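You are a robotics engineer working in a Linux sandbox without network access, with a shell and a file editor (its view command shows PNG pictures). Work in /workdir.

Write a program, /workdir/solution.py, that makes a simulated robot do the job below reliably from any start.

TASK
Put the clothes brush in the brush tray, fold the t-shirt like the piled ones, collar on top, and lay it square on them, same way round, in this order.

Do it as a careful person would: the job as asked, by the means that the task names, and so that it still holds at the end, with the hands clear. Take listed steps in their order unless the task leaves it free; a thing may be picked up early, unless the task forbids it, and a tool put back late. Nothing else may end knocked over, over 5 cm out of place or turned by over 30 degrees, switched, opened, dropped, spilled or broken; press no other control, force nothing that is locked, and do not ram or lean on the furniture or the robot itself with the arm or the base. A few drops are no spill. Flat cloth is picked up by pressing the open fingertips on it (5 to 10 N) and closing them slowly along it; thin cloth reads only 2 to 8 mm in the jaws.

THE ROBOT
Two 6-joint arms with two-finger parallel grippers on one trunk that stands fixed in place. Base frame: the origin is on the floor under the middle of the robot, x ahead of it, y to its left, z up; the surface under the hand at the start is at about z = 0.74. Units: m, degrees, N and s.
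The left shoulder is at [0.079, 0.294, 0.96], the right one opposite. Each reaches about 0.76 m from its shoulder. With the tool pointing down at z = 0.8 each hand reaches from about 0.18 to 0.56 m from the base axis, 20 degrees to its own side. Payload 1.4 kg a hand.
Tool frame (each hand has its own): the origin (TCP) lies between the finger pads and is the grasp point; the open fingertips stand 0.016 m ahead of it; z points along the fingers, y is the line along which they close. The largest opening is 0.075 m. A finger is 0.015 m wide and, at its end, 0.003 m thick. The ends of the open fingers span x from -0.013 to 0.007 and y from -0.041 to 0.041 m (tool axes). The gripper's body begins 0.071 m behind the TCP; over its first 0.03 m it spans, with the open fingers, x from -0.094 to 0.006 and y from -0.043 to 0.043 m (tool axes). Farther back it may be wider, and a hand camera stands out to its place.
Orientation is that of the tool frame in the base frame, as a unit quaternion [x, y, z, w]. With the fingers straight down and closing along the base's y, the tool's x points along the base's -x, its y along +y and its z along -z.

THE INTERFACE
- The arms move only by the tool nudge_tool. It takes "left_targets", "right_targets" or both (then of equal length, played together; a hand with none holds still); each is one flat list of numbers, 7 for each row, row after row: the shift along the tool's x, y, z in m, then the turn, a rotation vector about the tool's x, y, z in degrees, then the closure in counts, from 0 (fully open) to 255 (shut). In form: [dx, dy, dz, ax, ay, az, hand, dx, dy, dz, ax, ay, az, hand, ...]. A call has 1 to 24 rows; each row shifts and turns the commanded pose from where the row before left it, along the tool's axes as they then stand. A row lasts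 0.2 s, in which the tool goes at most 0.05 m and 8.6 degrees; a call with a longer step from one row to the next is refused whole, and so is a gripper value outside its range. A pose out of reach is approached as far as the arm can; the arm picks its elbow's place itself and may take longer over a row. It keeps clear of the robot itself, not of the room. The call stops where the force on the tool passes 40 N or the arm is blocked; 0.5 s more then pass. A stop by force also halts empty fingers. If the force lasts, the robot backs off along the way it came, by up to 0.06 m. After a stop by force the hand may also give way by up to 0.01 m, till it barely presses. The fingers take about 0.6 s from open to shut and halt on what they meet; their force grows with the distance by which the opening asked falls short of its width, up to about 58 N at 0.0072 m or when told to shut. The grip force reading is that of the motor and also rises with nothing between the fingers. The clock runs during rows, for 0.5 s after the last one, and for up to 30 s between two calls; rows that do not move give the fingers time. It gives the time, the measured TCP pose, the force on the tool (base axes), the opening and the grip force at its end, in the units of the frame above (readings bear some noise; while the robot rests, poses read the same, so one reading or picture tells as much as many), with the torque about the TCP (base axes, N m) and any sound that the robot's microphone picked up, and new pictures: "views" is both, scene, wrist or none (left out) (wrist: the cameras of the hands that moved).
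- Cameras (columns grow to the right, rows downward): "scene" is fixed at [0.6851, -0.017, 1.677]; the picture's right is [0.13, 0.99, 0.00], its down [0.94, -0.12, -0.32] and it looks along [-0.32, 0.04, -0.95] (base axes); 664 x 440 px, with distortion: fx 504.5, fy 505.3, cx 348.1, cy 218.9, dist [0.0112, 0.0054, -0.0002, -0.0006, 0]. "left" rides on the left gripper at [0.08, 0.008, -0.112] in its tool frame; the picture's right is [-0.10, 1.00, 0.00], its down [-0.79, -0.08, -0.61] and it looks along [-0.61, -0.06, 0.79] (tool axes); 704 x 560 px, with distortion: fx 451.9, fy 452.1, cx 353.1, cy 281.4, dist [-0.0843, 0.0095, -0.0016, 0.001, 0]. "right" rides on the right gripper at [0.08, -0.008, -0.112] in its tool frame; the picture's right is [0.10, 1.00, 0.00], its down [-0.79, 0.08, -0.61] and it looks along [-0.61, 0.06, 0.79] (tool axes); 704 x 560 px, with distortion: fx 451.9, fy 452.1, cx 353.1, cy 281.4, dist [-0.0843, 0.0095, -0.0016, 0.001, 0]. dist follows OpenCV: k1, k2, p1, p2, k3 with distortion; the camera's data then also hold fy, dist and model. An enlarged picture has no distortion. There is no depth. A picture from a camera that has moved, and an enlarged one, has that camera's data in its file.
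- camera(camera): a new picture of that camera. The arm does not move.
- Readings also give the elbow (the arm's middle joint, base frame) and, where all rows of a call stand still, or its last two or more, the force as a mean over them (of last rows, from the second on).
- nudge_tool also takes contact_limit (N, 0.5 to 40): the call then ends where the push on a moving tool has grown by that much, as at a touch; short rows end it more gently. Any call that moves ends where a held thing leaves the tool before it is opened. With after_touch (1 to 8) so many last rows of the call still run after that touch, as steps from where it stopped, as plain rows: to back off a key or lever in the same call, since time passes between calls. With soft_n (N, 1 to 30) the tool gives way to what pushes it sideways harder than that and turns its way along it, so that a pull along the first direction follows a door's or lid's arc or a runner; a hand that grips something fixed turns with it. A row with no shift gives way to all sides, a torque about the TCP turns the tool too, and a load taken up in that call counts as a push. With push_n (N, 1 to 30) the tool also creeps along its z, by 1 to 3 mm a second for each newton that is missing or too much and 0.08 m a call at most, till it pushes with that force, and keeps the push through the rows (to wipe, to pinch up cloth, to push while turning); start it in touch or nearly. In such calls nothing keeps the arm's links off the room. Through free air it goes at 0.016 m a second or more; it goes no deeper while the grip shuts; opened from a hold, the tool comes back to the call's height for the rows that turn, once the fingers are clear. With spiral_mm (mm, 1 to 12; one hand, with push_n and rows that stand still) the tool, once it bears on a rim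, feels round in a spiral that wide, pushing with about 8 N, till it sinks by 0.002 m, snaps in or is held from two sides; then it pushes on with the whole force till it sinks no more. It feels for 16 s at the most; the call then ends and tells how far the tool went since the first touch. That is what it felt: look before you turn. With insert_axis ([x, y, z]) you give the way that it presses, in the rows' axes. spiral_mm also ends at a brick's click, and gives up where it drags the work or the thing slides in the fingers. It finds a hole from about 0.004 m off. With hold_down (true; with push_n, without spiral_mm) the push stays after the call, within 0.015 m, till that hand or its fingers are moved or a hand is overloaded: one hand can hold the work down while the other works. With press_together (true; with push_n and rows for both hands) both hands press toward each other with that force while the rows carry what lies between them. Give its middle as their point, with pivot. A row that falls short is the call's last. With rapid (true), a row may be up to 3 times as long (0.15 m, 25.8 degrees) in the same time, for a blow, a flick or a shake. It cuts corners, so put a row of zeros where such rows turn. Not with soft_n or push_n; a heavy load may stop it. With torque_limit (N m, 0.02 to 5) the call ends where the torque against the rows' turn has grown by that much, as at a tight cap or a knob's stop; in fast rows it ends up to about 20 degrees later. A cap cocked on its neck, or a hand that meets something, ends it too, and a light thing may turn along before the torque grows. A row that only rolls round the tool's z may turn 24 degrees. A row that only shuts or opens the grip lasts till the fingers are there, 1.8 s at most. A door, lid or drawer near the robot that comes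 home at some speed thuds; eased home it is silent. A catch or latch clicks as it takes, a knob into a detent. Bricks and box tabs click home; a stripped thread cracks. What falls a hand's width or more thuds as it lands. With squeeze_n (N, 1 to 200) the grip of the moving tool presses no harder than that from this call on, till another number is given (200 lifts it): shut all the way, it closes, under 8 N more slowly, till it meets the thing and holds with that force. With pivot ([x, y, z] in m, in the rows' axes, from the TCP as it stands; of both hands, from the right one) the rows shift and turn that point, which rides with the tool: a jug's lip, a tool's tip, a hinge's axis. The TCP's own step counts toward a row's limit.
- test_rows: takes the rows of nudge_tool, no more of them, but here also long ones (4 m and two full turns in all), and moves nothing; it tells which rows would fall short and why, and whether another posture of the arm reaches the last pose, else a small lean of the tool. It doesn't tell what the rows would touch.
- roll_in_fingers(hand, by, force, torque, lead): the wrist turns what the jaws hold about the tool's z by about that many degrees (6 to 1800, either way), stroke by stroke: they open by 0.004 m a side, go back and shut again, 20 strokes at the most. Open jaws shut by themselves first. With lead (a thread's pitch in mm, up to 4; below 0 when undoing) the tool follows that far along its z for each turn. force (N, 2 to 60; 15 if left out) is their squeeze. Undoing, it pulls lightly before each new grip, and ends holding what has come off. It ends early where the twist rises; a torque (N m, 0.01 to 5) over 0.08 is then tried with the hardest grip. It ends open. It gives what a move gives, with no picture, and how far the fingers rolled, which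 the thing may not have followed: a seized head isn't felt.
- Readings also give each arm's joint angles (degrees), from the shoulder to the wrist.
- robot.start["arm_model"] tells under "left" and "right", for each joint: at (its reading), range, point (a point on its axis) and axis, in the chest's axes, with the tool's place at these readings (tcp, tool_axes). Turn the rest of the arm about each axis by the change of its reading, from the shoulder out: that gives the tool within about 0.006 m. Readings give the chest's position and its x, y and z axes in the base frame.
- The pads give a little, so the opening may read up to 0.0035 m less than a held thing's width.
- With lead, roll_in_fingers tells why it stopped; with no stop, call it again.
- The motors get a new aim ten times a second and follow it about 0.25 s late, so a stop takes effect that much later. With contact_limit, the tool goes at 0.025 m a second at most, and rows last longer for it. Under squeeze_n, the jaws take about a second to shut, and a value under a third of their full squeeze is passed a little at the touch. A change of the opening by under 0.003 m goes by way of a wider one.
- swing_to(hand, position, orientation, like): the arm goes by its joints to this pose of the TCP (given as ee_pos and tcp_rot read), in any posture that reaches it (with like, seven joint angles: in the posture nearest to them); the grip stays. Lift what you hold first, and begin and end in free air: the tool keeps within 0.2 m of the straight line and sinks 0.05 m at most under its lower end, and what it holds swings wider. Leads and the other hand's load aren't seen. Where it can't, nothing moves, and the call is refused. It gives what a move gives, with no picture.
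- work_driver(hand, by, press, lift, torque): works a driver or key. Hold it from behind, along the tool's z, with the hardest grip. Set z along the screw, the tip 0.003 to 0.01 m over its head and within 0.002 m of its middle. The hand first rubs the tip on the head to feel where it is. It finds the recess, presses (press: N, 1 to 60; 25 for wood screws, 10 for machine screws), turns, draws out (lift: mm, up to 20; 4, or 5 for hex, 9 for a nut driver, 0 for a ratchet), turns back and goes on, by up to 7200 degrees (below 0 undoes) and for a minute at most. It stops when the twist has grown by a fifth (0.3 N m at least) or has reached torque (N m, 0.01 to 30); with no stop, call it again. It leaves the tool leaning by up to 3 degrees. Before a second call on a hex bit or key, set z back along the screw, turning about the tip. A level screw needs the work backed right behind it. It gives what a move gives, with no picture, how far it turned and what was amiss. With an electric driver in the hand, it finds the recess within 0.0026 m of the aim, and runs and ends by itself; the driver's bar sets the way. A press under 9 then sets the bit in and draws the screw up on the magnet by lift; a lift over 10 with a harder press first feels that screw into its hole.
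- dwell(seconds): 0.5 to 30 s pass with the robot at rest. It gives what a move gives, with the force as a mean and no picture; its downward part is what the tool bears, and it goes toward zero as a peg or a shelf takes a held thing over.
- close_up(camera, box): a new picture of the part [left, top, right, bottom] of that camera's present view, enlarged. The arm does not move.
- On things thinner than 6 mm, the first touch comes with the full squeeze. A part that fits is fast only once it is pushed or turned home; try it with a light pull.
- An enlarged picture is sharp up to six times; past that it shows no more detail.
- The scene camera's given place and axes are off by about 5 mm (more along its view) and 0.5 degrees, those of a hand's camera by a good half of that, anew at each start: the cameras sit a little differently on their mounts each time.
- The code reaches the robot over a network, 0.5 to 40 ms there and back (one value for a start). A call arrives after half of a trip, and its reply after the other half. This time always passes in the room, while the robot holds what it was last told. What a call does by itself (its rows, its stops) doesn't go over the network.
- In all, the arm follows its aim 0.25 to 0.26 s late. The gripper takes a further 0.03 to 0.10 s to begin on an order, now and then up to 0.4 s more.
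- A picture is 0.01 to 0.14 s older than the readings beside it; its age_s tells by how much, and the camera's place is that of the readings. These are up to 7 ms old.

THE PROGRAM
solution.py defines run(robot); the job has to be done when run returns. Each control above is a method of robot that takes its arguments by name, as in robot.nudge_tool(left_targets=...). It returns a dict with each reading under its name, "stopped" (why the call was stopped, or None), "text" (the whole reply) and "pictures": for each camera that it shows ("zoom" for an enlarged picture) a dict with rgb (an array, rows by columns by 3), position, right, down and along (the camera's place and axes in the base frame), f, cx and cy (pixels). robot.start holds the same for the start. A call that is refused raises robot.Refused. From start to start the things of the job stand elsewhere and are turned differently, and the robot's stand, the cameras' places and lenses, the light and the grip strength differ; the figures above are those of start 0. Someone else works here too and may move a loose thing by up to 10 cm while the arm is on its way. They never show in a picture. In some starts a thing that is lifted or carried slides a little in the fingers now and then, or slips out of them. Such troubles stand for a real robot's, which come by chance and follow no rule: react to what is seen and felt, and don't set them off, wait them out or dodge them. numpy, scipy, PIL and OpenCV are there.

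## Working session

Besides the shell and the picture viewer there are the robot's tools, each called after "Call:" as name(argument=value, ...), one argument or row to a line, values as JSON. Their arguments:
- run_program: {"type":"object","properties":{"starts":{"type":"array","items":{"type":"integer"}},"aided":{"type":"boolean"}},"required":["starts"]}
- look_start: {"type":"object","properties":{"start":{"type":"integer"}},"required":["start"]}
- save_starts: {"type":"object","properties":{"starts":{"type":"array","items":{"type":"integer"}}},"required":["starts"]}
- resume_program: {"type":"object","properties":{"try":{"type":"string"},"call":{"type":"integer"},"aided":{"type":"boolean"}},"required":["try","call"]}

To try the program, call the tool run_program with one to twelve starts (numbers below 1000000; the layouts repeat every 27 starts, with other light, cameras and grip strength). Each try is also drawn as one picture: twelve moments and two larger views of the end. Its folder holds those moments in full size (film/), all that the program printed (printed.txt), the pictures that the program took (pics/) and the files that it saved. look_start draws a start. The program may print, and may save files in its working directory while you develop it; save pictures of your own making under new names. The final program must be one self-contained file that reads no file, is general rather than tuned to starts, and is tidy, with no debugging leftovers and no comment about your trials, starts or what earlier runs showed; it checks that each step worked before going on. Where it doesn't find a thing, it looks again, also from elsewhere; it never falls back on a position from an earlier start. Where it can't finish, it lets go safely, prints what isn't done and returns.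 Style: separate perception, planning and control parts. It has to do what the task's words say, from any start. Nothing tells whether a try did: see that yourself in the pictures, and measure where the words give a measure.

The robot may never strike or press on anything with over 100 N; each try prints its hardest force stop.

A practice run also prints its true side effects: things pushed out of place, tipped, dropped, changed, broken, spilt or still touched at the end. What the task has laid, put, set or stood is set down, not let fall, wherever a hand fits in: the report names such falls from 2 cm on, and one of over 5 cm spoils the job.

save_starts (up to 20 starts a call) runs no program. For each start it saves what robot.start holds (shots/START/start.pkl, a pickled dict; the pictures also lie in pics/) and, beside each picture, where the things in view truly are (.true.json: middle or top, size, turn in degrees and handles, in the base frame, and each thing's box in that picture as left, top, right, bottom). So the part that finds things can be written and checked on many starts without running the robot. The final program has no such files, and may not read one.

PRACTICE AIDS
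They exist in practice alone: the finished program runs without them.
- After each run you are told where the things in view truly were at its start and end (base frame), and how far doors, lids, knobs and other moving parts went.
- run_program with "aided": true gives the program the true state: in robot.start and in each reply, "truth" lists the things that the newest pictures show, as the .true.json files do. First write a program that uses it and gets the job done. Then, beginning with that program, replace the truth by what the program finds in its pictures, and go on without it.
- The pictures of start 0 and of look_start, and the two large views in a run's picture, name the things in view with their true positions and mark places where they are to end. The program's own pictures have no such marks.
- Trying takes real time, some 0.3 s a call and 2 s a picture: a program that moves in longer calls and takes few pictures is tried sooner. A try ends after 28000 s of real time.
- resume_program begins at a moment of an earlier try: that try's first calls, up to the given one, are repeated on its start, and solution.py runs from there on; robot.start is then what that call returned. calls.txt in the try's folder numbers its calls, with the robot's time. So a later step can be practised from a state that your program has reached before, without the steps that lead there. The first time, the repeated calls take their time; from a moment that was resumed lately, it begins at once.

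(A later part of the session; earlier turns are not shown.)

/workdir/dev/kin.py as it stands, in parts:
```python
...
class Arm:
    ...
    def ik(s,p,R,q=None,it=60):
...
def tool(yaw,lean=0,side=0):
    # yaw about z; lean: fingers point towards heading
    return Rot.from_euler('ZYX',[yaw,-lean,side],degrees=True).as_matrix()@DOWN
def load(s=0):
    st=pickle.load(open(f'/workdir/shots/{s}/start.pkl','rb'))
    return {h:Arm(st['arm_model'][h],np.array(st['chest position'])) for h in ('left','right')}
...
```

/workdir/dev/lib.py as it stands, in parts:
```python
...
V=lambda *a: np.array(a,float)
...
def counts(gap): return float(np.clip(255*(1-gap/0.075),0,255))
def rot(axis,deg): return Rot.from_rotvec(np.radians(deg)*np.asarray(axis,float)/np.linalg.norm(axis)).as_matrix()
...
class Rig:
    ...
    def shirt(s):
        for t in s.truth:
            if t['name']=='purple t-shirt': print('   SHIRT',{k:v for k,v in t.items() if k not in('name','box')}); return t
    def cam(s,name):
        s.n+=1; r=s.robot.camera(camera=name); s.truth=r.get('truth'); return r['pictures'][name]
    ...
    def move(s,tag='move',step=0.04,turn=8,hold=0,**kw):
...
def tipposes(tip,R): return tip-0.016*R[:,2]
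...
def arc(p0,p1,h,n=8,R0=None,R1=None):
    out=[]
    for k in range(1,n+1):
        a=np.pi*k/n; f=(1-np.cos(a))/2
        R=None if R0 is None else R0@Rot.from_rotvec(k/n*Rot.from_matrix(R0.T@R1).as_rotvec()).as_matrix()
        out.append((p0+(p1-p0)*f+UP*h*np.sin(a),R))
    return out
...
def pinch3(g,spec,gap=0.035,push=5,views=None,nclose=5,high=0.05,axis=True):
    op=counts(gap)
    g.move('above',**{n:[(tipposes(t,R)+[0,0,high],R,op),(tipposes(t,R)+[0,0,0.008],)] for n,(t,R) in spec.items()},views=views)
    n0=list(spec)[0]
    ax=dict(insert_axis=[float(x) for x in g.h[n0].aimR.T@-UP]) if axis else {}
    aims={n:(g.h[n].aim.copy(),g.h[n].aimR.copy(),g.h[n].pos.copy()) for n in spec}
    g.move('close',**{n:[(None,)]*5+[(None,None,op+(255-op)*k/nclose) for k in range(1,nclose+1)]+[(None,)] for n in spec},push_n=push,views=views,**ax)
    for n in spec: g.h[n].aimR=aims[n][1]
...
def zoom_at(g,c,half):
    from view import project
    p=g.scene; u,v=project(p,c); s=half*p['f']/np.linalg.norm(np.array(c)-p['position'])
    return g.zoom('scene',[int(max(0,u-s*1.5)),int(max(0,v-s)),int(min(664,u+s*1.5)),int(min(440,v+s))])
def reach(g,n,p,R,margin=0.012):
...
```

```bash
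cd /workdir; cat dev/view.py dev/mont.py dev/truth.py; ls runs/013_start0 runs/013_start0/*; cat runs/013_start0/calls.txt | tail -20
```

```text
import numpy as np, cv2, json, sys, glob, os
from PIL import Image
def loadpic(f):
    p={k:(np.array(v) if isinstance(v,list) else v) for k,v in json.load(open(f[:-4]+'.json')).items()}
    p['rgb']=np.array(Image.open(f).convert('RGB')); return p
def project(p,P):
    d=np.asarray(P,float)-p['position']; z=d@p['along']; x=d@p['right']/z; y=d@p['down']/z
    k1,k2,p1,p2,k3=p.get('dist',np.zeros(5)); r=x*x+y*y; g=1+r*(k1+r*(k2+r*k3))
    u=x*g+2*p1*x*y+p2*(r+2*x*x); v=y*g+p1*(r+2*y*y)+2*p2*x*y
    bad=(z<0.02)|(r>1.5)
    return np.where(bad,-99,u*p['f']+p['cx']),np.where(bad,-99,v*p.get('fy',p['f'])+p['cy'])
def top(p,z=0.743,x=(0.12,0.82),y=(-0.48,0.62),res=0.002):
    X,Y=np.meshgrid(np.arange(x[1],x[0],-res),np.arange(y[1],y[0],-res),indexing='ij')
    u,v=project(p,np.stack([X,Y,np.full_like(X,z)],-1))
    return cv2.remap(p['rgb'],u.astype('f4'),v.astype('f4'),cv2.INTER_CUBIC)
def grid(im,x=(0.12,0.82),y=(-0.48,0.62),res=0.002):
    o=im.copy()
    for a in np.arange(np.ceil(x[0]*10)/10,x[1],0.1):
        r=int(round((x[1]-a)/res)); cv2.line(o,(0,r),(im.shape[1],r),(255,255,0),1)
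    for a in np.arange(np.ceil(y[0]*10)/10,y[1],0.1):
        c=int(round((y[1]-a)/res)); cv2.line(o,(c,0),(c,im.shape[0]),(255,255,0),1)
    o=cv2.addWeighted(o,0.25,im,0.75,0)
    for a in np.arange(np.ceil(x[0]*10)/10,x[1],0.1): cv2.putText(o,'%.1f'%a,(0,int((x[1]-a)/res)),0,0.35,(255,255,0))
    for a in np.arange(np.ceil(y[0]*10)/10,y[1],0.1): cv2.putText(o,'%.1f'%a,(int((y[1]-a)/res),10),0,0.35,(255,255,0))
    return o
if __name__=='__main__':
    run=sorted(glob.glob(f'/workdir/runs/{sys.argv[1]}*'))[-1]; cols=int(sys.argv[2]); res=float(sys.argv[3])
    fs=[]
    for p in sys.argv[4:]: fs+=sorted(glob.glob(f'{run}/pics/{p}.png'))
    ims=[]
    for f in fs:
        im=grid(top(loadpic(f),res=res),res=res); cv2.putText(im,os.path.basename(f)[:-4],(20,28),0,0.5,(255,255,255)); ims.append(im)
    while len(ims)%cols: ims.append(ims[0]*0)
    M=np.vstack([np.hstack(ims[i:i+cols]) for i in range(0,len(ims),cols)])
    Image.fromarray(M).save('/tmp/m.png'); print(M.shape,len(fs))
import sys,glob,os
from PIL import Image, ImageDraw
# usage: mont.py run cols scale pattern...
run=sorted(glob.glob(f'/workdir/runs/{sys.argv[1]}*'))[-1]; cols=int(sys.argv[2]); sc=float(sys.argv[3])
fs=[]
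for p in sys.argv[4:]: fs+=sorted(glob.glob(f'{run}/pics/{p}.png')) or sorted(glob.glob(f'{run}/{p}.png')) or sorted(glob.glob(f'{run}/{p}.jpg'))
ims=[Image.open(f).convert('RGB') for f in fs]
w=int(max(i.width for i in ims)*sc); h=int(max(i.height for i in ims)*sc)
M=Image.new('RGB',(w*cols,h*((len(ims)+cols-1)//cols)))
for k,(f,i) in enumerate(zip(fs,ims)):
    i=i.resize((int(i.width*sc),int(i.height*sc)),Image.LANCZOS); d=ImageDraw.Draw(i); d.rectangle((0,0,110,12),fill=(0,0,0)); d.text((2,0),os.path.basename(f)[:-4],fill=(255,255,0))
    M.paste(i,((k%cols)*w,(k//cols)*h))
M.save('/tmp/m.png'); print(M.size,len(fs))
import json,numpy as np
def things(s):
    T=[]
    for c in ['scene','left','right']:
        for t in json.load(open(f'/workdir/shots/{s}/pics/000_{c}.true.json'))['things']:
            t.pop('box',None)
            if t not in T: T.append(t)
    b=[t for t in T if t['name']=='clothes brush'][0]
    tr=[t for t in T if t['name']=='brush tray'][0]
    sh=[t for t in T if t['name']=='purple t-shirt'][0]
    p=sorted([t for t in T if t['name'].startswith('folded')],key=lambda t:-t['centre'][2])
    return dict(brush=b,tray=dict(c=tr.get('centre',tr.get('top'))[:2],yaw=tr['yaw']),shirt=sh,pile=p[0])
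runs/013_start0/calls.txt
runs/013_start0/film.png
runs/013_start0/printed.txt
runs/013_start0/solution.py

runs/013_start0:
calls.txt
film
film.png
pics
printed.txt
solution.py

runs/013_start0/film:
00_42s.png
01_49s.png
02_53s.png
03_53s.png
04_58s.png
05_63s.png
06_63s.png
07_70s.png
08_76s.png
09_76s.png
10_76s.png
11_76s.png

runs/013_start0/pics:
037_scene.json
037_scene.png
039_left.json
039_left.png
040_left.json
040_left.png
042_left.json
042_left.png
046_scene.json
046_scene.png
047_zoom.json
047_zoom.png
049_left.json
049_left.png
050_left.json
050_left.png
052_left.json
052_left.png
056_scene.json
056_scene.png
057_zoom.json
057_zoom.png
23 48.6 s nudge_tool
24 49.7 s nudge_tool
25 52.6 s nudge_tool
26 52.6 s camera
27 54.0 s nudge_tool
28 55.3 s nudge_tool
29 58.2 s nudge_tool
30 59.9 s nudge_tool
31 61.0 s nudge_tool
32 63.3 s nudge_tool
33 63.3 s camera
34 63.4 s close_up
35 65.9 s nudge_tool
36 67.2 s nudge_tool
37 70.1 s nudge_tool
38 71.8 s nudge_tool
39 72.9 s nudge_tool
40 75.8 s nudge_tool
41 75.8 s camera
42 75.8 s close_up
```

View /workdir/start0/pics/000_scene.png

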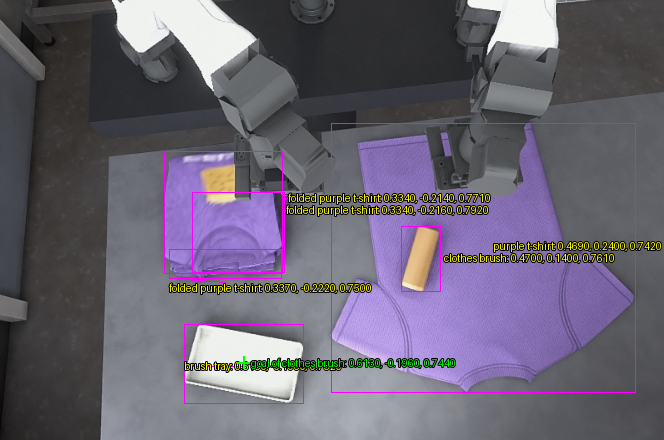

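View /workdir/runs/013_start0/film.png

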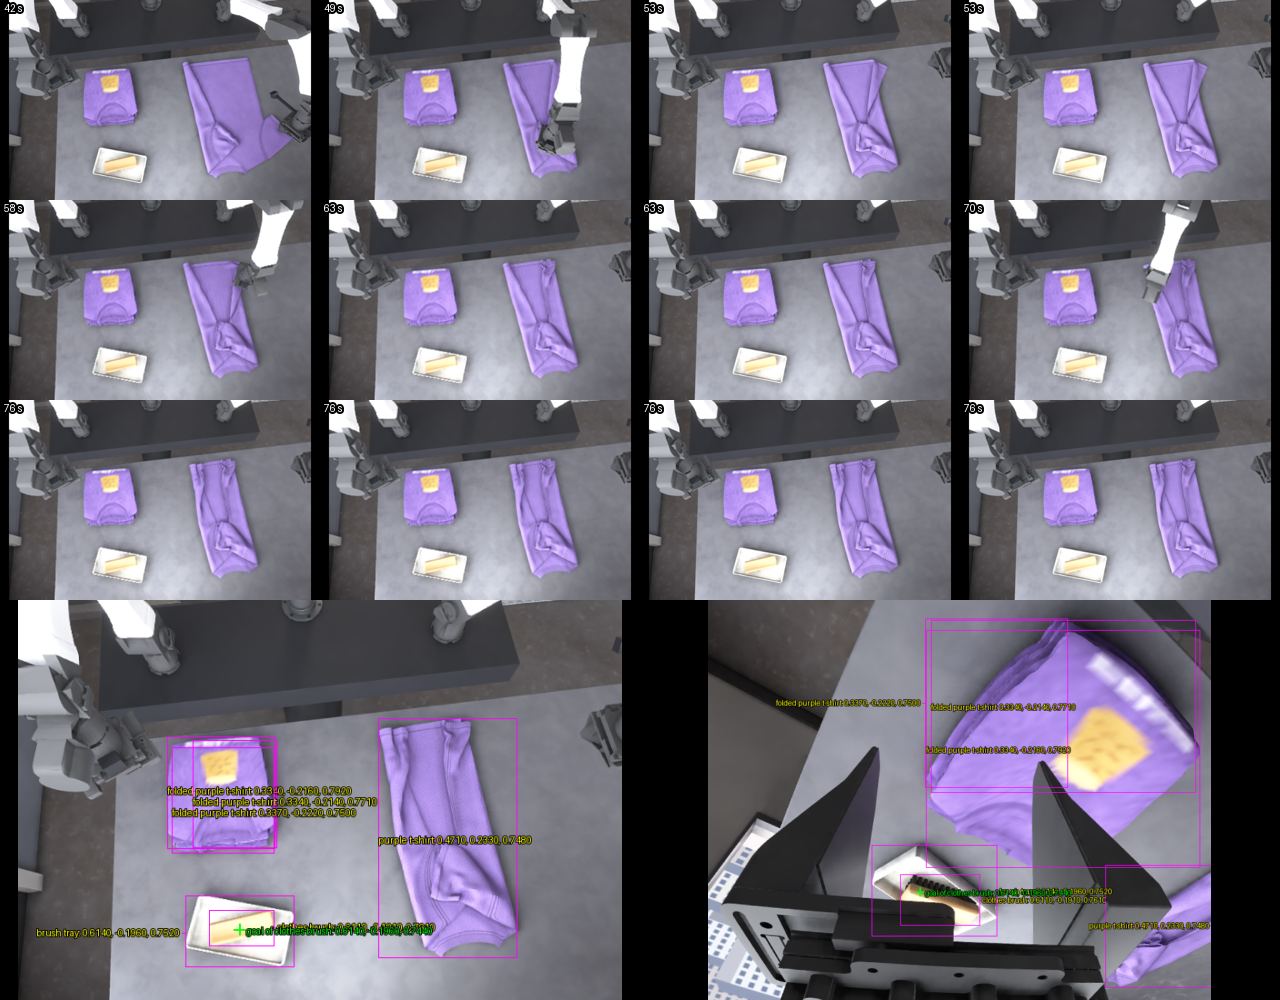

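```bash
cd /workdir; cat runs/013_start0/printed.txt | cut -c1-900 | tail -30; cat shots/0/pics/000_scene.true.json
```

```text
[2] move t=54.0 real=3 stop=None
      left [0.325 0.367 0.869] err [-7.  3.  6.] ang 0.9 F [-1.4 -0.6  1.2] gap 0.0249 gf 0.1
[3] above t=55.3 real=7 stop=None
      left [0.275 0.365 0.775] err [-11.   2.   9.] ang 1.5 F [ 0.8 -0.1  0.7] gap 0.03 gf 0.0
[4] close t=58.2 real=31 stop=None
      left [0.273 0.369 0.759] err [-13.   6.  -7.] ang 2.7 F [-1.2 -0.1  7.4] gap 0.0018 gf 57.7
   SHIRT {'centre': [0.473, 0.234, 0.747], 'corners': [[0.685, 0.332, 0.747], [0.244, 0.376, 0.75], [0.22, 0.108, 0.751], [0.693, 0.151, 0.744]], 'top_z': 0.774, 'own_corners': [[0.221, 0.121, 0.747], [0.26, 0.388, 0.751], [0.606, 0.186, 0.763], [0.591, 0.285, 0.761]], 'lies_open': 0.56, 'neck': [0.693, 0.237, 0.742]}
[5] arc t=59.9 real=46 stop=None
      left [0.249 0.287 0.768] err [-1.  0. -2.] ang 3.5 F [-0.1  0.4  1.1] gap 0.0018 gf 58.2
   SHIRT {'centre': [0.472, 0.231, 0.747], 'corners': [[0.685, 0.332, 0.747], [0.234, 0.345, 0.743], [0.22, 0.107, 0.751], [0.693, 0.151, 0.744]], 'top_z': 0.774, 'own_corners': [[0.221, 0.12, 0.747], [0.227, 0.296, 0.759], [0.606, 0.186, 0.763], [0.591, 0.285, 0.761]], 'lies_open': 0.55, 'neck': [0.693, 0.237, 0.742]}
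[6] open t=61.0 real=53 stop=None
      left [0.252 0.285 0.766] err [ 2. -2. -4.] ang 1.9 F [ 0.4 -0.2  1.8] gap 0.0251 gf 0.1
[7] up t=63.3 real=61 stop=None
      left [0.361 0.477 0.942] err [11. -4. -9.] ang 1.5 F [-3.3 -1.3 -0.5] gap 0.0251 gf 0.1
   SHIRT {'centre': [0.472, 0.231, 0.747], 'corners': [[0.685, 0.332, 0.747], [0.235, 0.345, 0.745], [0.22, 0.107, 0.751], [0.693, 0.151, 0.744]], 'top_z': 0.774, 'own_corners': [[0.221, 0.12, 0.747], [0.228, 0.298, 0.755], [0.606, 0.186, 0.763], [0.591, 0.285, 0.761]], 'lies_open': 0.55, 'neck': [0.693, 0.237, 0.742]}
[10] move t=65.9 real=66 stop=None
      left [0.31  0.126 0.857] err [ 4. -3. -6.] ang 2.3 F [-4.   1.2  0.3] gap 0.0251 gf 0.1
[11] above t=67.2 real=71 stop=None
      left [0.26  0.13  0.763] err [ 0.  2. -3.] ang 2.0 F [-0.5 -0.8  1.6] gap 0.0298 gf 0.1
[12] close t=70.1 real=112 stop=None
      left [0.255 0.126 0.757] err [-5. -3. -9.] ang 2.8 F [ 4.6 -0.6  7.5] gap 0.0033 gf 57.9
   SHIRT {'centre': [0.471, 0.231, 0.747], 'corners': [[0.685, 0.331, 0.748], [0.234, 0.345, 0.745], [0.222, 0.109, 0.746], [0.693, 0.151, 0.745]], 'top_z': 0.774, 'own_corners': [[0.226, 0.134, 0.747], [0.227, 0.298, 0.755], [0.605, 0.186, 0.763], [0.589, 0.284, 0.761]], 'lies_open': 0.55, 'neck': [0.693, 0.237, 0.742]}
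[13] arc t=71.8 real=145 stop=None
      left [0.26  0.186 0.765] err [ 5.  1. -5.] ang 1.4 F [ 0.6 -0.3  0.3] gap 0.0033 gf 58.2
   SHIRT {'centre': [0.471, 0.234, 0.748], 'corners': [[0.685, 0.331, 0.747], [0.234, 0.345, 0.745], [0.223, 0.147, 0.745], [0.693, 0.151, 0.745]], 'top_z': 0.774, 'own_corners': [[0.231, 0.195, 0.751], [0.227, 0.298, 0.755], [0.605, 0.186, 0.763], [0.59, 0.284, 0.761]], 'lies_open': 0.51, 'neck': [0.693, 0.237, 0.742]}
[14] open t=72.9 real=162 stop=None
      left [0.262 0.186 0.764] err [ 7.  0. -6.] ang 0.9 F [-2.3  0.3  2.1] gap 0.0252 gf 0.0
[15] up t=75.8 real=176 stop=None
      left [0.367 0.481 0.943] err [16.  0. -8.] ang 1.4 F [-3.5 -2.1 -0.9] gap 0.0252 gf 0.0
   SHIRT {'centre': [0.471, 0.233, 0.748], 'corners': [[0.685, 0.331, 0.748], [0.234, 0.345, 0.745], [0.223, 0.136, 0.746], [0.693, 0.151, 0.745]], 'top_z': 0.774, 'own_corners': [[0.232, 0.197, 0.746], [0.227, 0.298, 0.755], [0.605, 0.186, 0.763], [0.59, 0.284, 0.761]], 'lies_open': 0.52, 'neck': [0.693, 0.237, 0.742]}
{"time_s": 0.0, "things": [{"name": "clothes brush", "centre": [0.47, 0.14, 0.761], "size": [0.12, 0.042, 0.035], "yaw": -25.0, "tilt": 0, "foot_top_z": [0.744, 0.779], "box": [401, 226, 440, 291]}, {"name": "brush tray", "top": [0.613, -0.196, 0.744], "size": [0.18, 0.09], "yaw": -108.0}, {"name": "purple t-shirt", "centre": [0.469, 0.24, 0.742], "corners": [[0.596, 0.515, 0.743], [0.209, 0.422, 0.743], [0.209, 0.058, 0.742], [0.596, -0.035, 0.743]], "top_z": 0.747, "own_corners": [[0.209, 0.058, 0.742], [0.209, 0.422, 0.743], [0.596, 0.515, 0.743], [0.596, -0.035, 0.743]], "lies_open": 1.0, "neck": [0.693, 0.24, 0.742], "box": [331, 123, 635, 392]}, {"name": "folded purple t-shirt", "centre": [0.334, -0.216, 0.792], "size": [0.215, 0.244, 0.021], "yaw": -90.0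, "tilt": 0, "foot_top_z": [0.781, 0.802], "box": [164, 151, 282, 273]}, {"name": "folded purple t-shirt", "centre": [0.334, -0.214, 0.771], "size": [0.215, 0.244, 0.021], "yaw": -89.0, "tilt": 0, "foot_top_z": [0.759, 0.783], "box": [192, 192, 284, 272]}, {"name": "folded purple t-shirt", "centre": [0.337, -0.222, 0.75], "size": [0.215, 0.244, 0.021], "yaw": -91.0, "tilt": 0, "foot_top_z": [0.738, 0.762], "box": [169, 249, 281, 278]}, {"name": "brush tray", "centre": [0.613, -0.196, 0.752], "size": [0.19, 0.1, 0.025], "yaw": -108.0, "tilt": 0, "foot_top_z": [0.74, 0.765], "box": [184, 324, 303, 403]}]}
```

```bash
cd /workdir; cat > solution.py <<'EOF'
import sys; sys.path.insert(0,'/workdir/dev')
from lib import *
def run(robot):
    g=Rig(robot,(counts(0.025),0))
    L,Rr=g.h['left'],g.h['right']; g.scene=g.cam('scene'); g.shirt()
    tip=V(0.672,0.24,0.742); R0=tool(0,42); R1=tool(0,-12)
    # right hand as a side camera
    g.move(left=[(tip+[-0.05,0,0.12],R0)],right=[(V(0.36,-0.12,0.90),tool(70,25))])
    pinch3(g,dict(left=(tip,R0)),views='wrist',gap=0.03,push=6); g.shirt()
    p0=L.aim.copy(); p1=tipposes(V(0.255,0.24,0.742),R1)+[0,0,0.025]
    A=arc(p0,p1,0.11,12,R0,R1)
    for k in range(3):
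        g.move('arc',left=A[4*k:4*k+4],step=0.03); g.cam('right'); g.shirt()
    g.move('open',left=[(None,None,counts(0.025))],hold=1)
    g.move('up',left=[(L.aim+[0.0,0,0.08],),(V(0.35,0.48,0.95),tool(0,0))]); g.cam('right'); g.cam('scene'); g.shirt()
    zoom_at(g,V(0.35,0.24,0.75),0.16)
EOF
```

```text
(no output)
```

Call:
resume_program(
  try="013_start0",
  call=40,
  aided=true,
)

```text
start 0: the program ran to its end; ended at 92 s after 15 calls; force stops 0; side effects: clothes brush was let fall 3 cm into its place; picture: runs/014_start0/film.png
truly, at the start (base frame, m): clothes brush middle [0.47, 0.14, 0.761], turned -25.0 degrees; brush tray top [0.613, -0.196, 0.744], turned -108.0 degrees; purple t-shirt middle [0.469, 0.24, 0.742], its own corners (two of the hem, then the upper outer ends) [[0.209, 0.058, 0.742], [0.209, 0.422, 0.743], [0.596, 0.515, 0.743], [0.596, -0.035, 0.743]], the middle of its top edge [0.693, 0.24, 0.742], 100% lying open; folded purple t-shirt middle [0.334, -0.216, 0.792], turned -90.0 degrees; folded purple t-shirt middle [0.334, -0.214, 0.771], turned -89.0 degrees; folded purple t-shirt middle [0.337, -0.222, 0.75], turned -91.0 degrees; brush tray middle [0.613, -0.196, 0.752], turned -108.0 degrees
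truly, at the end (base frame, m): clothes brush middle [0.611, -0.191, 0.761], turned -85.0 degrees; brush tray top [0.614, -0.196, 0.744], turned -108.0 degrees; purple t-shirt middle [0.317, 0.245, 0.757], its own corners (two of the hem, then the upper outer ends) [[0.217, 0.202, 0.748], [0.209, 0.296, 0.754], [0.326, 0.218, 0.745], [0.281, 0.294, 0.754]], the middle of its top edge [0.266, 0.253, 0.773], 24% lying open; folded purple t-shirt middle [0.334, -0.216, 0.792], turned -90.0 degrees; folded purple t-shirt middle [0.334, -0.214, 0.771], turned -89.0 degrees; folded purple t-shirt middle [0.337, -0.222, 0.75], turned -91.0 degrees; brush tray middle [0.614, -0.196, 0.752], turned -108.0 degrees
=10 stop=None
      left [0.647 0.23  0.764] err [-15. -10.   1.] ang 2.7 F [-6.9  1.   1.4] gap 0.0302 gf 0.1
[4] close t=82.6 real=40 stop=None
      left [0.662 0.228 0.759] err [  0. -12.  -3.] ang 2.6 F [-8.   0.8  7.2] gap 0.0018 gf 58.0
   SHIRT {'centre': [0.481, 0.232, 0.748], 'corners': [[0.244, 0.348, 0.746], [0.226, 0.139, 0.745], [0.703, 0.156, 0.745], [0.7, 0.316, 0.748]], 'top_z': 0.773, 'own_corners': [[0.239, 0.202, 0.747], [0.235, 0.3, 0.754], [0.613, 0.183, 0.763], [0.602, 0.281, 0.761]], 'lies_open': 0.52, 'neck': [0.702, 0.229, 0.754]}
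[5] arc t=84.5 real=68 stop=None
      left [0.555 0.236 0.846] err [ -6.   5. -15.] ang 1.6 F [ 4.1  0.  -2.4] gap 0.0018 gf 58.6
   SHIRT {'centre': [0.464, 0.234, 0.758], 'corners': [[0.244, 0.348, 0.746], [0.226, 0.139, 0.745], [0.628, 0.191, 0.758], [0.638, 0.285, 0.77]], 'top_z': 0.839, 'own_corners': [[0.239, 0.202, 0.747], [0.235, 0.3, 0.754], [0.506, 0.204, 0.766], [0.554, 0.288, 0.788]], 'lies_open': 0.44, 'neck': [0.59, 0.237, 0.821]}
[7] arc t=86.6 real=103 stop=None
      left [0.355 0.25  0.859] err [ -5.  12. -13.] ang 1.7 F [ 4.1 -0.5 -1.2] gap 0.0018 gf 57.9
   SHIRT {'centre': [0.376, 0.24, 0.766], 'corners': [[0.461, 0.33, 0.747], [0.244, 0.348, 0.746], [0.226, 0.139, 0.744], [0.458, 0.133, 0.756]], 'top_z': 0.859, 'own_corners': [[0.24, 0.202, 0.748], [0.235, 0.3, 0.754], [0.384, 0.212, 0.745], [0.351, 0.285, 0.776]], 'lies_open': 0.27, 'neck': [0.38, 0.246, 0.828]}
[9] arc t=88.5 real=125 stop=None
      left [0.247 0.254 0.774] err [-12.  13.  -9.] ang 2.0 F [-1.5  0.5  1. ] gap 0.0018 gf 57.9
   SHIRT {'centre': [0.316, 0.244, 0.756], 'corners': [[0.217, 0.348, 0.748], [0.204, 0.139, 0.744], [0.4, 0.135, 0.756], [0.41, 0.333, 0.759]], 'top_z': 0.811, 'own_corners': [[0.217, 0.202, 0.748], [0.209, 0.295, 0.754], [0.326, 0.218, 0.745], [0.28, 0.292, 0.752]], 'lies_open': 0.24, 'neck': [0.269, 0.248, 0.757]}
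[11] open t=89.7 real=140 stop=None
      left [0.249 0.253 0.773] err [-10.  13. -10.] ang 2.0 F [-2.9  1.1  1.7] gap 0.0249 gf 0.1
[12] up t=92.0 real=155 stop=None
      left [0.349 0.491 0.935] err [ -2.  11. -15.] ang 0.3 F [-2.9 -1.2 -1.1] gap 0.0249 gf 0.1
   SHIRT {'centre': [0.317, 0.245, 0.757], 'corners': [[0.218, 0.349, 0.746], [0.204, 0.139, 0.744], [0.404, 0.137, 0.765], [0.412, 0.333, 0.755]], 'top_z': 0.813, 'own_corners': [[0.217, 0.202, 0.748], [0.209, 0.296, 0.754], [0.326, 0.218, 0.745], [0.281, 0.294, 0.754]], 'lies_open': 0.24, 'neck': [0.266, 0.253, 0.773]}
```

```bash
cd /workdir; python3 dev/mont.py 014 3 0.62 '*'
```

```text
(1308, 1041) 9
```

View /tmp/m.png

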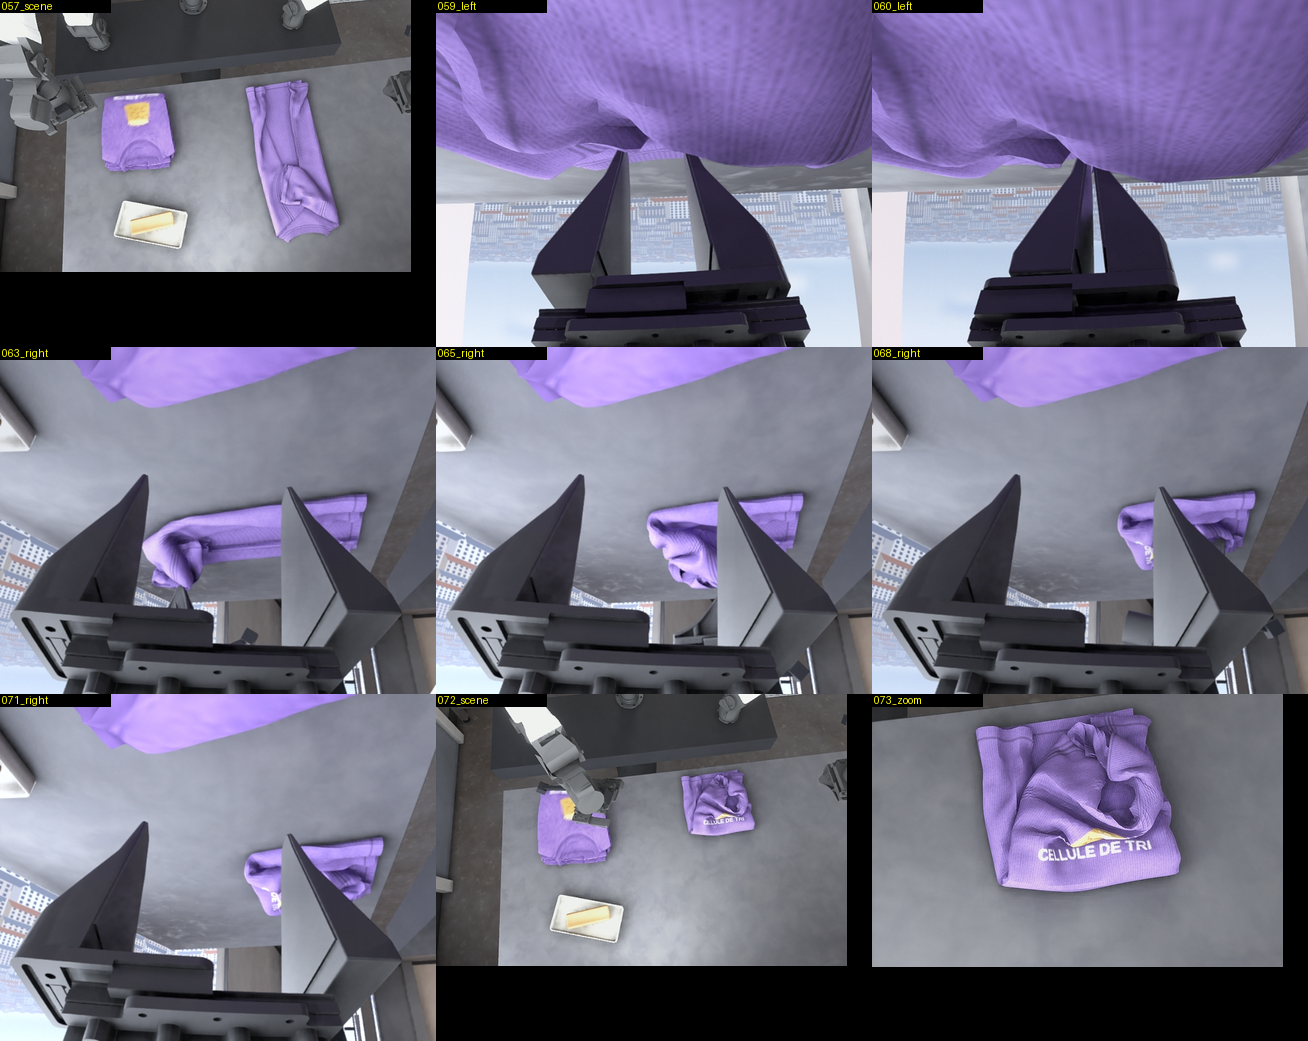

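```bash
cd /workdir; cat > solution.py <<'EOF'
import sys; sys.path.insert(0,'/workdir/dev')
from lib import *
def run(robot):
    g=Rig(robot,(counts(0.025),0))
    L,Rr=g.h['left'],g.h['right']; g.scene=g.cam('scene'); g.shirt()
    tl=V(0.254,0.318,0.742); tr=V(0.246,0.168,0.742); RL=tool(-90,20); RR=tool(90,25)
    g.move(left=[(tl+[0.05,0.03,0.14],RL)],right=[(tr+[0.05,-0.06,0.14],RR)])
    pinch3(g,dict(left=(tl,RL),right=(tr,RR)),views='both',gap=0.03,push=6,axis=False); g.shirt()
    pl,pr=L.aim.copy(),Rr.aim.copy()
    def go(pts,**kw):
        g.move('fold',left=[(pl+[dx,0,dz],reach(g,'left',pl+[dx,0,dz],RL)) for dx,dz in pts],right=[(pr+[dx,0,dz],reach(g,'right',pr+[dx,0,dz],RR)) for dx,dz in pts],step=0.035,**kw)
    go([(0,0.1),(0,0.2),(0,0.29)]); g.cam('scene'); t=g.shirt()
    xn=t['neck'][0]; d=xn-0.025-0.25
    print('d',d)
    go([(0.08,0.25),(0.16,0.2),(d-0.06,0.13)]); g.cam('scene'); g.shirt()
    go([(d-0.02,0.08),(d,0.025)],views='both'); g.shirt()
    g.move('open',left=[(None,None,counts(0.025))],right=[(None,None,counts(0.025))],hold=1)
    g.move('up',left=[(L.aim+[0.0,0.02,0.08],),(V(0.35,0.5,0.95),tool(-30,0))],right=[(Rr.aim+[-0.02,-0.02,0.08],),(V(0.3,-0.2,0.95),tool(30,0))]); g.cam('scene'); g.shirt()
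    zoom_at(g,V(0.42,0.24,0.75),0.16)
EOF
```

```text
(no output)
```

Call:
resume_program(
  try="013_start0",
  call=40,
  aided=true,
)

```text
start 0: the program ran to its end; ended at 100 s after 13 calls; force stops 0; side effects: clothes brush was let fall 3 cm into its place; picture: runs/015_start0/film.png
truly, at the start (base frame, m): clothes brush middle [0.47, 0.14, 0.761], turned -25.0 degrees; brush tray top [0.613, -0.196, 0.744], turned -108.0 degrees; purple t-shirt middle [0.469, 0.24, 0.742], its own corners (two of the hem, then the upper outer ends) [[0.209, 0.058, 0.742], [0.209, 0.422, 0.743], [0.596, 0.515, 0.743], [0.596, -0.035, 0.743]], the middle of its top edge [0.693, 0.24, 0.742], 100% lying open; folded purple t-shirt middle [0.334, -0.216, 0.792], turned -90.0 degrees; folded purple t-shirt middle [0.334, -0.214, 0.771], turned -89.0 degrees; folded purple t-shirt middle [0.337, -0.222, 0.75], turned -91.0 degrees; brush tray middle [0.613, -0.196, 0.752], turned -108.0 degrees
truly, at the end (base frame, m): clothes brush middle [0.611, -0.191, 0.761], turned -85.0 degrees; brush tray top [0.614, -0.196, 0.744], turned -108.0 degrees; purple t-shirt middle [0.39, 0.221, 0.754], its own corners (two of the hem, then the upper outer ends) [[0.509, 0.213, 0.786], [0.465, 0.295, 0.771], [0.415, 0.167, 0.749], [0.401, 0.269, 0.756]], the middle of its top edge [0.504, 0.219, 0.742], 25% lying open; folded purple t-shirt middle [0.334, -0.216, 0.792], turned -90.0 degrees; folded purple t-shirt middle [0.334, -0.214, 0.771], turned -89.0 degrees; folded purple t-shirt middle [0.337, -0.222, 0.75], turned -91.0 degrees; brush tray middle [0.614, -0.196, 0.752], turned -108.0 degrees
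 -3. ] gap 0.0021 gf 58.3
      right [0.242 0.165 1.042] err [ -3.  -6. -12.] ang 1.0 F [ 0.5  0.4 -2.6] gap 0.0041 gf 9.9
      TEXT ['left hand out of reach, approached as far as the arm can: row 9 (row 9: joint 4 at its end (1 is at the shoulder); short by 0.021 m and 2.0 degrees)']
   SHIRT {'centre': [0.334, 0.225, 0.823], 'corners': [[0.239, 0.331, 0.998], [0.194, 0.18, 1.008], [0.514, 0.138, 0.745], [0.501, 0.319, 0.746]], 'top_z': 1.048, 'own_corners': [[0.221, 0.211, 1.038], [0.252, 0.307, 1.009], [0.424, 0.171, 0.763], [0.407, 0.269, 0.76]], 'lies_open': 0.34, 'neck': [0.512, 0.224, 0.742]}
d 0.237
[7] fold t=93.9 real=228 stop=None
      left [0.42  0.315 0.861] err [ -8.  -5. -29.] ang 3.4 F [-0.3  0.5  1.6] gap 0.0021 gf 57.8
      right [0.414 0.16  0.885] err [ -7. -11.  -9.] ang 0.8 F [-2.3 -3.3  0.3] gap 0.0041 gf 10.5
   SHIRT {'centre': [0.379, 0.219, 0.765], 'corners': [[0.491, 0.317, 0.747], [0.285, 0.311, 0.754], [0.311, 0.111, 0.748], [0.505, 0.137, 0.746]], 'top_z': 0.892, 'own_corners': [[0.394, 0.208, 0.883], [0.419, 0.302, 0.847], [0.415, 0.168, 0.755], [0.397, 0.267, 0.757]], 'lies_open': 0.25, 'neck': [0.503, 0.222, 0.742]}
[9] fold t=95.3 real=255 stop=None
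      left [0.466 0.313 0.759] err [-22.  -8. -25.] ang 5.2 F [-5.1  0.8 16. ] gap 0.0021 gf 57.7
      right [0.473 0.161 0.78 ] err [ -9. -10.  -9.] ang 1.5 F [-1.3 -1.3  2.3] gap 0.0041 gf 10.7
   SHIRT {'centre': [0.389, 0.22, 0.754], 'corners': [[0.488, 0.317, 0.742], [0.287, 0.311, 0.755], [0.311, 0.111, 0.748], [0.505, 0.137, 0.744]], 'top_z': 0.802, 'own_corners': [[0.468, 0.212, 0.787], [0.464, 0.3, 0.748], [0.416, 0.167, 0.749], [0.399, 0.268, 0.757]], 'lies_open': 0.25, 'neck': [0.503, 0.222, 0.742]}
[10] open t=96.7 real=271 stop=None
      left [0.46  0.312 0.76 ] err [-28.  -8. -25.] ang 6.6 F [-3.5  0.8 17.4] gap 0.0246 gf 0.1
      right [0.476 0.165 0.781] err [-6. -6. -8.] ang 0.3 F [1.6 1.9 1.9] gap 0.0251 gf 0.1
[11] up t=99.8 real=288 stop=None
      left [0.351 0.498 0.917] err [  1.  -2. -34.] ang 3.6 F [-0.5  1.5 -2.4] gap 0.0247 gf 0.1
      right [ 0.302 -0.204  0.939] err [  1.  -5. -11.] ang 1.8 F [3.  0.7 0.6] gap 0.0251 gf 0.0
   SHIRT {'centre': [0.39, 0.221, 0.754], 'corners': [[0.473, 0.333, 0.767], [0.291, 0.315, 0.754], [0.309, 0.115, 0.747], [0.503, 0.133, 0.744]], 'top_z': 0.797, 'own_corners': [[0.509, 0.213, 0.786], [0.465, 0.295, 0.771], [0.415, 0.167, 0.749], [0.401, 0.269, 0.756]], 'lies_open': 0.25, 'neck': [0.504, 0.219, 0.742]}
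```

```bash
cd /workdir; python3 dev/mont.py 015 3 0.62 '*'; head -c 2500 runs/015*/printed.txt
```

```text
(1308, 1735) 14
   SHIRT {'centre': [0.471, 0.233, 0.748], 'corners': [[0.685, 0.331, 0.748], [0.234, 0.345, 0.745], [0.223, 0.136, 0.746], [0.693, 0.151, 0.745]], 'top_z': 0.774, 'own_corners': [[0.232, 0.197, 0.746], [0.227, 0.298, 0.755], [0.605, 0.186, 0.763], [0.59, 0.284, 0.761]], 'lies_open': 0.52, 'neck': [0.693, 0.237, 0.742]}
[2] move t=78.8 real=5 stop=None
      left [0.294 0.349 0.886] err [-11.   1.   3.] ang 2.1 F [ 1.6  1.4 -0.1] gap 0.0252 gf 0.1
      right [0.293 0.104 0.884] err [-3. -4.  2.] ang 0.6 F [-3.1 -3.2 -0.2] gap 0.0732 gf 0.1
[3] above t=80.4 real=18 stop=None
      left [0.244 0.324 0.768] err [-11.   0.   3.] ang 2.2 F [-0.4  0.9  1.1] gap 0.0302 gf 0.1
      right [0.237 0.157 0.767] err [-10.  -4.   2.] ang 1.1 F [-0.6 -0.4  1.6] gap 0.0493 gf 0.0
[4] close t=88.9 real=160 stop=None
      left [0.251 0.32  0.759] err [-4. -4. -6.] ang 1.8 F [-0.9  1.9  8.4] gap 0.0021 gf 57.7
      right [0.244 0.17  0.763] err [-3.  8. -2.] ang 2.1 F [ 1.4 -0.6  9.3] gap 0.0048 gf 14.5
   SHIRT {'centre': [0.468, 0.235, 0.748], 'corners': [[0.685, 0.329, 0.748], [0.225, 0.323, 0.76], [0.223, 0.16, 0.752], [0.689, 0.149, 0.745]], 'top_z': 0.773, 'own_corners': [[0.229, 0.21, 0.751], [0.252, 0.303, 0.745], [0.601, 0.186, 0.763], [0.588, 0.284, 0.761]], 'lies_open': 0.52, 'neck': [0.691, 0.234, 0.742]}
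[5] fold t=91.3 real=192 stop=None
      left [0.251 0.324 1.026] err [  0.   3. -24.] ang 3.5 F [ 0.6 -0.6 -3. ] gap 0.0021 gf 58.3
      right [0.242 0.165 1.042] err [ -3.  -6. -12.] ang 1.0 F [ 0.5  0.4 -2.6] gap 0.0041 gf 9.9
      TEXT ['left hand out of reach, approached as far as the arm can: row 9 (row 9: joint 4 at its end (1 is at the shoulder); short by 0.021 m and 2.0 degrees)']
   SHIRT {'centre': [0.334, 0.225, 0.823], 'corners': [[0.239, 0.331, 0.998], [0.194, 0.18, 1.008], [0.514, 0.138, 0.745], [0.501, 0.319, 0.746]], 'top_z': 1.048, 'own_corners': [[0.221, 0.211, 1.038], [0.252, 0.307, 1.009], [0.424, 0.171, 0.763], [0.407, 0.269, 0.76]], 'lies_open': 0.34, 'neck': [0.512, 0.224, 0.742]}
d 0.237
[7] fold t=93.9 real=228 stop=None
      left [0.42  0.315 0.861] err [ -8.  -5. -29.] ang 3.4 F [-0.3  0.5  1.6] gap 0.0021 gf 57.8
      right [0.414 0.16  0.885] err [ -7. -11.  -9.] ang 0.8 F [-2.3 -3.3  0.3] gap 0.0041 gf 10.5
   SHIRT {'centre': [0.379, 0.219, 0.765], 'corners': [[0.491, 0.317, 0.747], [0.285, 0.311, 0.754], [0.311, 0.111, 0.748], [0.505, 0.137, 0.746]], 'top_z': 0.892, 'own_corners': [[0.394, 0.208, 0.883], [0.419, 0.302, 0.
```

View /tmp/m.png

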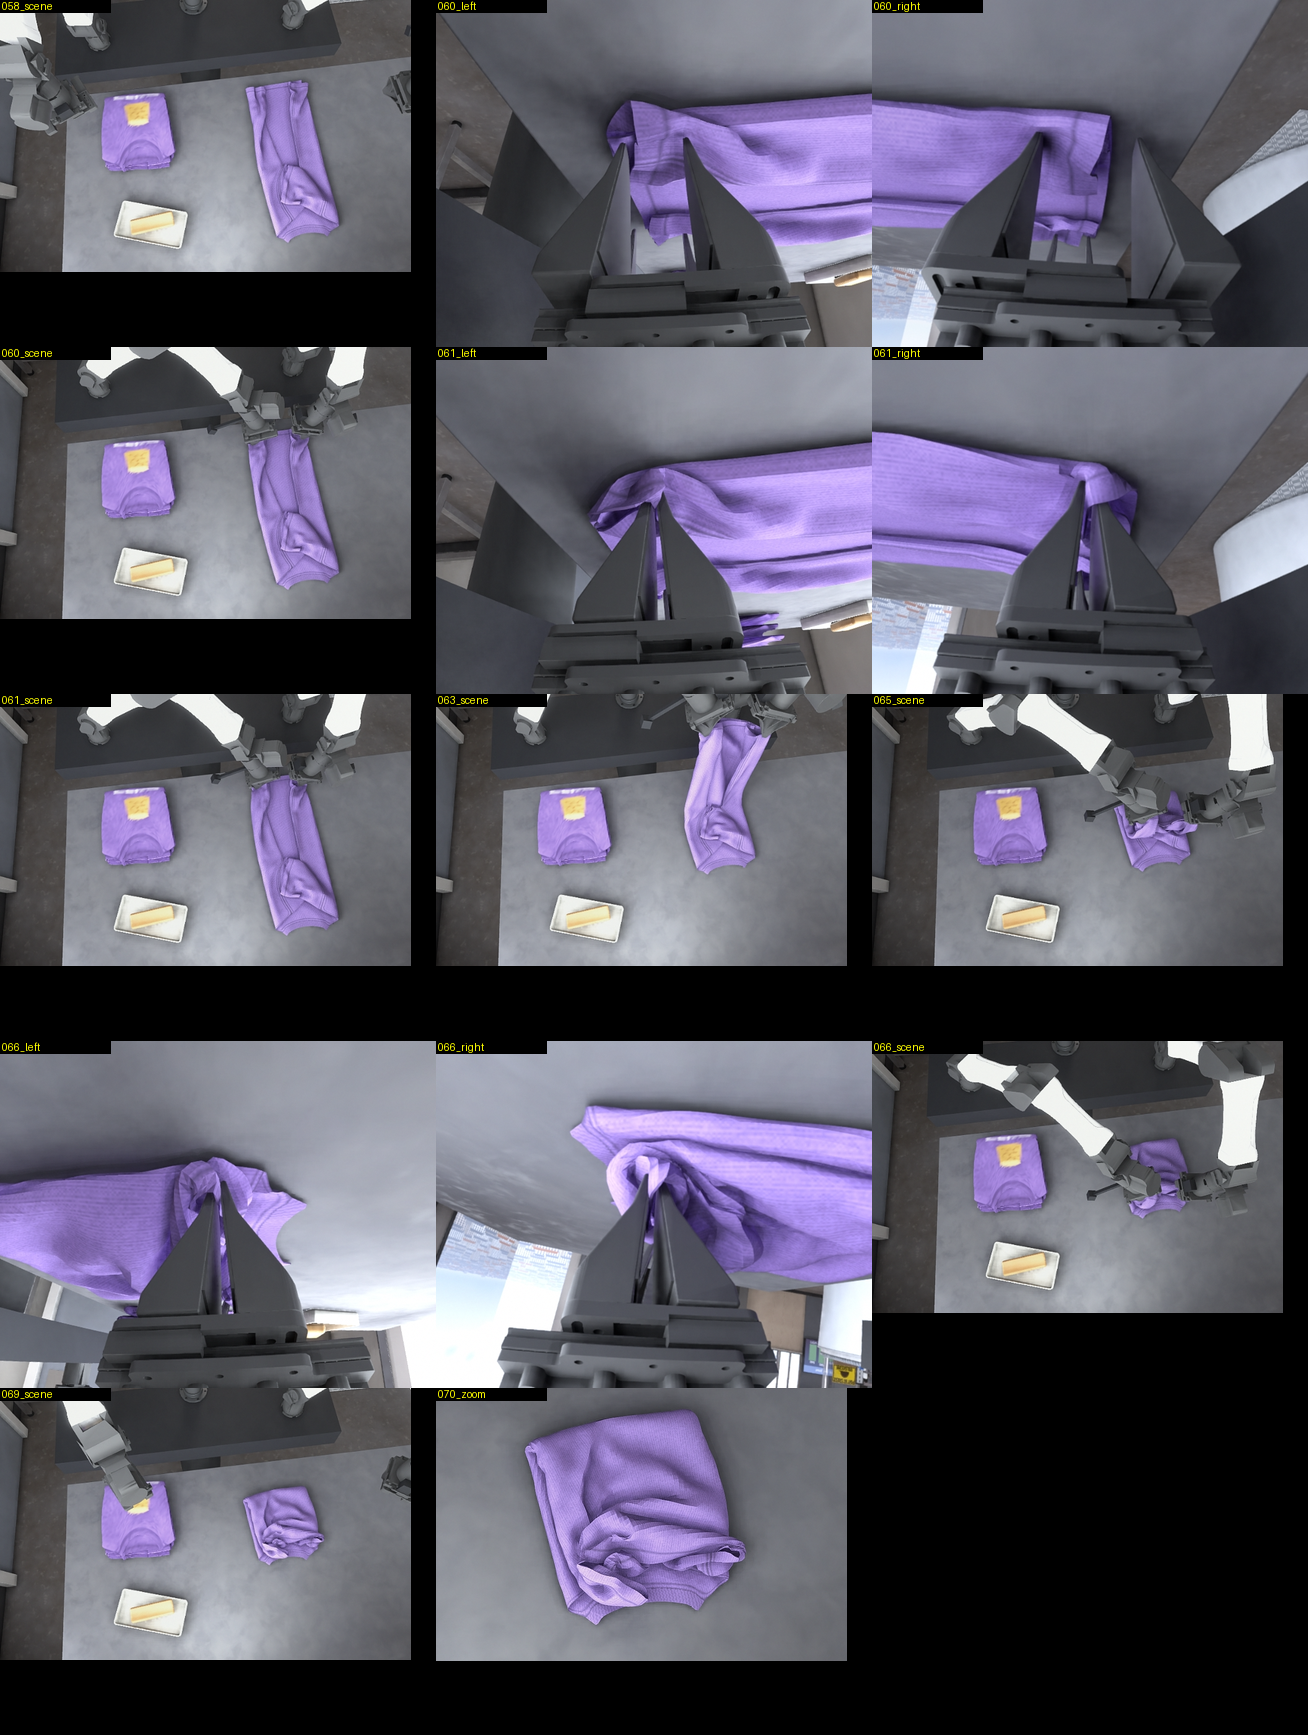

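```bash
cd /workdir/dev; cat > /tmp/t.py <<'EOF'
import sys; sys.path.insert(0,'/workdir/dev')
from lib import *
A=load(0)
print(np.degrees(A['left'].rng)); print(np.degrees(A['right'].rng)); print(A['right'].pt, A['right'].tcp)
def side(head,phi,roll):
    # points towards heading, tilted phi from vertical; roll 0: camera underneath
    return tool(head,phi)@rot([0,0,1],roll)
for n,head,y,sg in (('right',90,0.15,1),('left',-90,0.33,-1)):
  for phi in (45,55):
    print(n,phi); q=None
    for x,z,r in ((0.29,0.75,-90),(0.27,0.85,-60),(0.27,0.95,-20),(0.33,0.95,20),(0.40,0.88,60),(0.45,0.78,90),(0.5,0.78,90),(0.55,0.78,90)):
        R=side(head,phi,sg*r)
        q,e=A[n].ik(V(x,y,z),R,q,it=100)
        print('  ',x,z,r,'camdir',R[:,0],np.degrees(q).round(),'%.3f'%e)
EOF
python3 /tmp/t.py
```

```text
[[-148.  173.]
 [ -88.  118.]
 [   2.  175.]
 [ -88.   88.]
 [   2.  178.]
 [-118.  118.]]
[[-148.  173.]
 [ -88.  118.]
 [   2.  175.]
 [ -88.   88.]
 [   2.  178.]
 [-118.  118.]]
[[ 0.06  -0.3    0.919]
 [ 0.076 -0.288  0.96 ]
 [ 0.162 -0.228  1.202]
 [ 0.367 -0.082  1.193]
 [ 0.4   -0.059  1.119]
 [ 0.368 -0.081  1.084]] [ 0.324 -0.08   0.953]
right 45
   0.29 0.75 -90 camdir [ 1. -0. -0.] [  61.   46.  119.  -26.   70. -112.] 0.000
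   0.27 0.85 -60 camdir [ 0.866 -0.354 -0.354] [ 64.  27. 115.  -4.  72. -79.] 0.000
   0.27 0.95 -20 camdir [ 0.342 -0.664 -0.664] [ 62.  21.  95.  23.  70. -41.] 0.000
   0.33 0.95 20 camdir [-0.342 -0.664 -0.664] [52. 33. 77. 32. 64. -9.] 0.000
   0.4 0.88 60 camdir [-0.866 -0.354 -0.354] [43. 51. 64. 30. 59. 22.] 0.000
   0.45 0.78 90 camdir [-1.  0. -0.] [37. 71. 52. 26. 56. 47.] 0.000
   0.5 0.78 90 camdir [-1.  0. -0.] [35. 94.  6. 50. 54. 44.] 0.017
   0.55 0.78 90 camdir [-1.  0. -0.] [32. 94.  6. 51. 54. 43.] 0.056
right 55
   0.29 0.75 -90 camdir [ 1. -0. -0.] [  59.   50.  124.  -45.   65. -109.] 0.000
   0.27 0.85 -60 camdir [ 0.866 -0.287 -0.41 ] [ 62.  27. 124. -23.  68. -77.] 0.000
   0.27 0.95 -20 camdir [ 0.342 -0.539 -0.77 ] [ 60.  17. 107.   5.  66. -38.] 0.000
   0.33 0.95 20 camdir [-0.342 -0.539 -0.77 ] [50. 28. 91. 14. 58. -6.] 0.000
   0.4 0.88 60 camdir [-0.866 -0.287 -0.41 ] [41. 47. 78. 12. 52. 26.] 0.000
   0.45 0.78 90 camdir [-1. -0. -0.] [36. 69. 63.  8. 48. 52.] 0.000
   0.5 0.78 90 camdir [-1. -0. -0.] [33. 86. 28. 28. 47. 49.] 0.000
   0.55 0.78 90 camdir [-1. -0. -0.] [31. 86. 28. 28. 46. 47.] 0.037
left 45
   0.29 0.75 -90 camdir [ 1.  0. -0.] [ -32.   22.  146.   40.   53. -118.] 0.548
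   0.27 0.85 -60 camdir [ 0.866  0.354 -0.354] [ -33.    2.  138.   68.   54. -118.] 0.393
   0.27 0.95 -20 camdir [ 0.342  0.664 -0.664] [ -30.   -1.  118.   88.   52. -118.] 0.161
   0.33 0.95 20 camdir [-0.342  0.664 -0.664] [ -23.   15.  100.   86.   49. -100.] 0.000
   0.4 0.88 60 camdir [-0.866  0.354 -0.354] [-19.  39.  84.  75.  48. -56.] 0.000
   0.45 0.78 90 camdir [-1. -0. -0.] [-19.  63.  67.  68.  48. -26.] 0.000
   0.5 0.78 90 camdir [-1. -0. -0.] [-17.  78.  36.  82.  47. -23.] 0.000
   0.55 0.78 90 camdir [-1. -0. -0.] [-15.  82.  27.  79.  47. -20.] 0.048
left 55
   0.29 0.75 -90 camdir [ 1.  0. -0.] [ -36.   29.  140.   52.   48. -118.] 0.601
   0.27 0.85 -60 camdir [ 0.866  0.287 -0.41 ] [ -37.   10.  134.   76.   49. -118.] 0.447
   0.27 0.95 -20 camdir [ 0.342  0.539 -0.77 ] [ -36.    6.  117.   88.   46. -118.] 0.201
   0.33 0.95 20 camdir [-0.342  0.539 -0.77 ] [ -27.   21.   97.   88.   43. -111.] 0.040
   0.4 0.88 60 camdir [-0.866  0.287 -0.41 ] [-22.  45.  79.  84.  41. -65.] 0.000
   0.45 0.78 90 camdir [-1.  0. -0.] [-21.  71.  58.  79.  40. -34.] 0.000
   0.5 0.78 90 camdir [-1.  0. -0.] [-19.  84.  28.  88.  39. -30.] 0.086
   0.55 0.78 90 camdir [-1.  0. -0.] [-17.  84.  28.  79.  38. -26.] 0.072
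```

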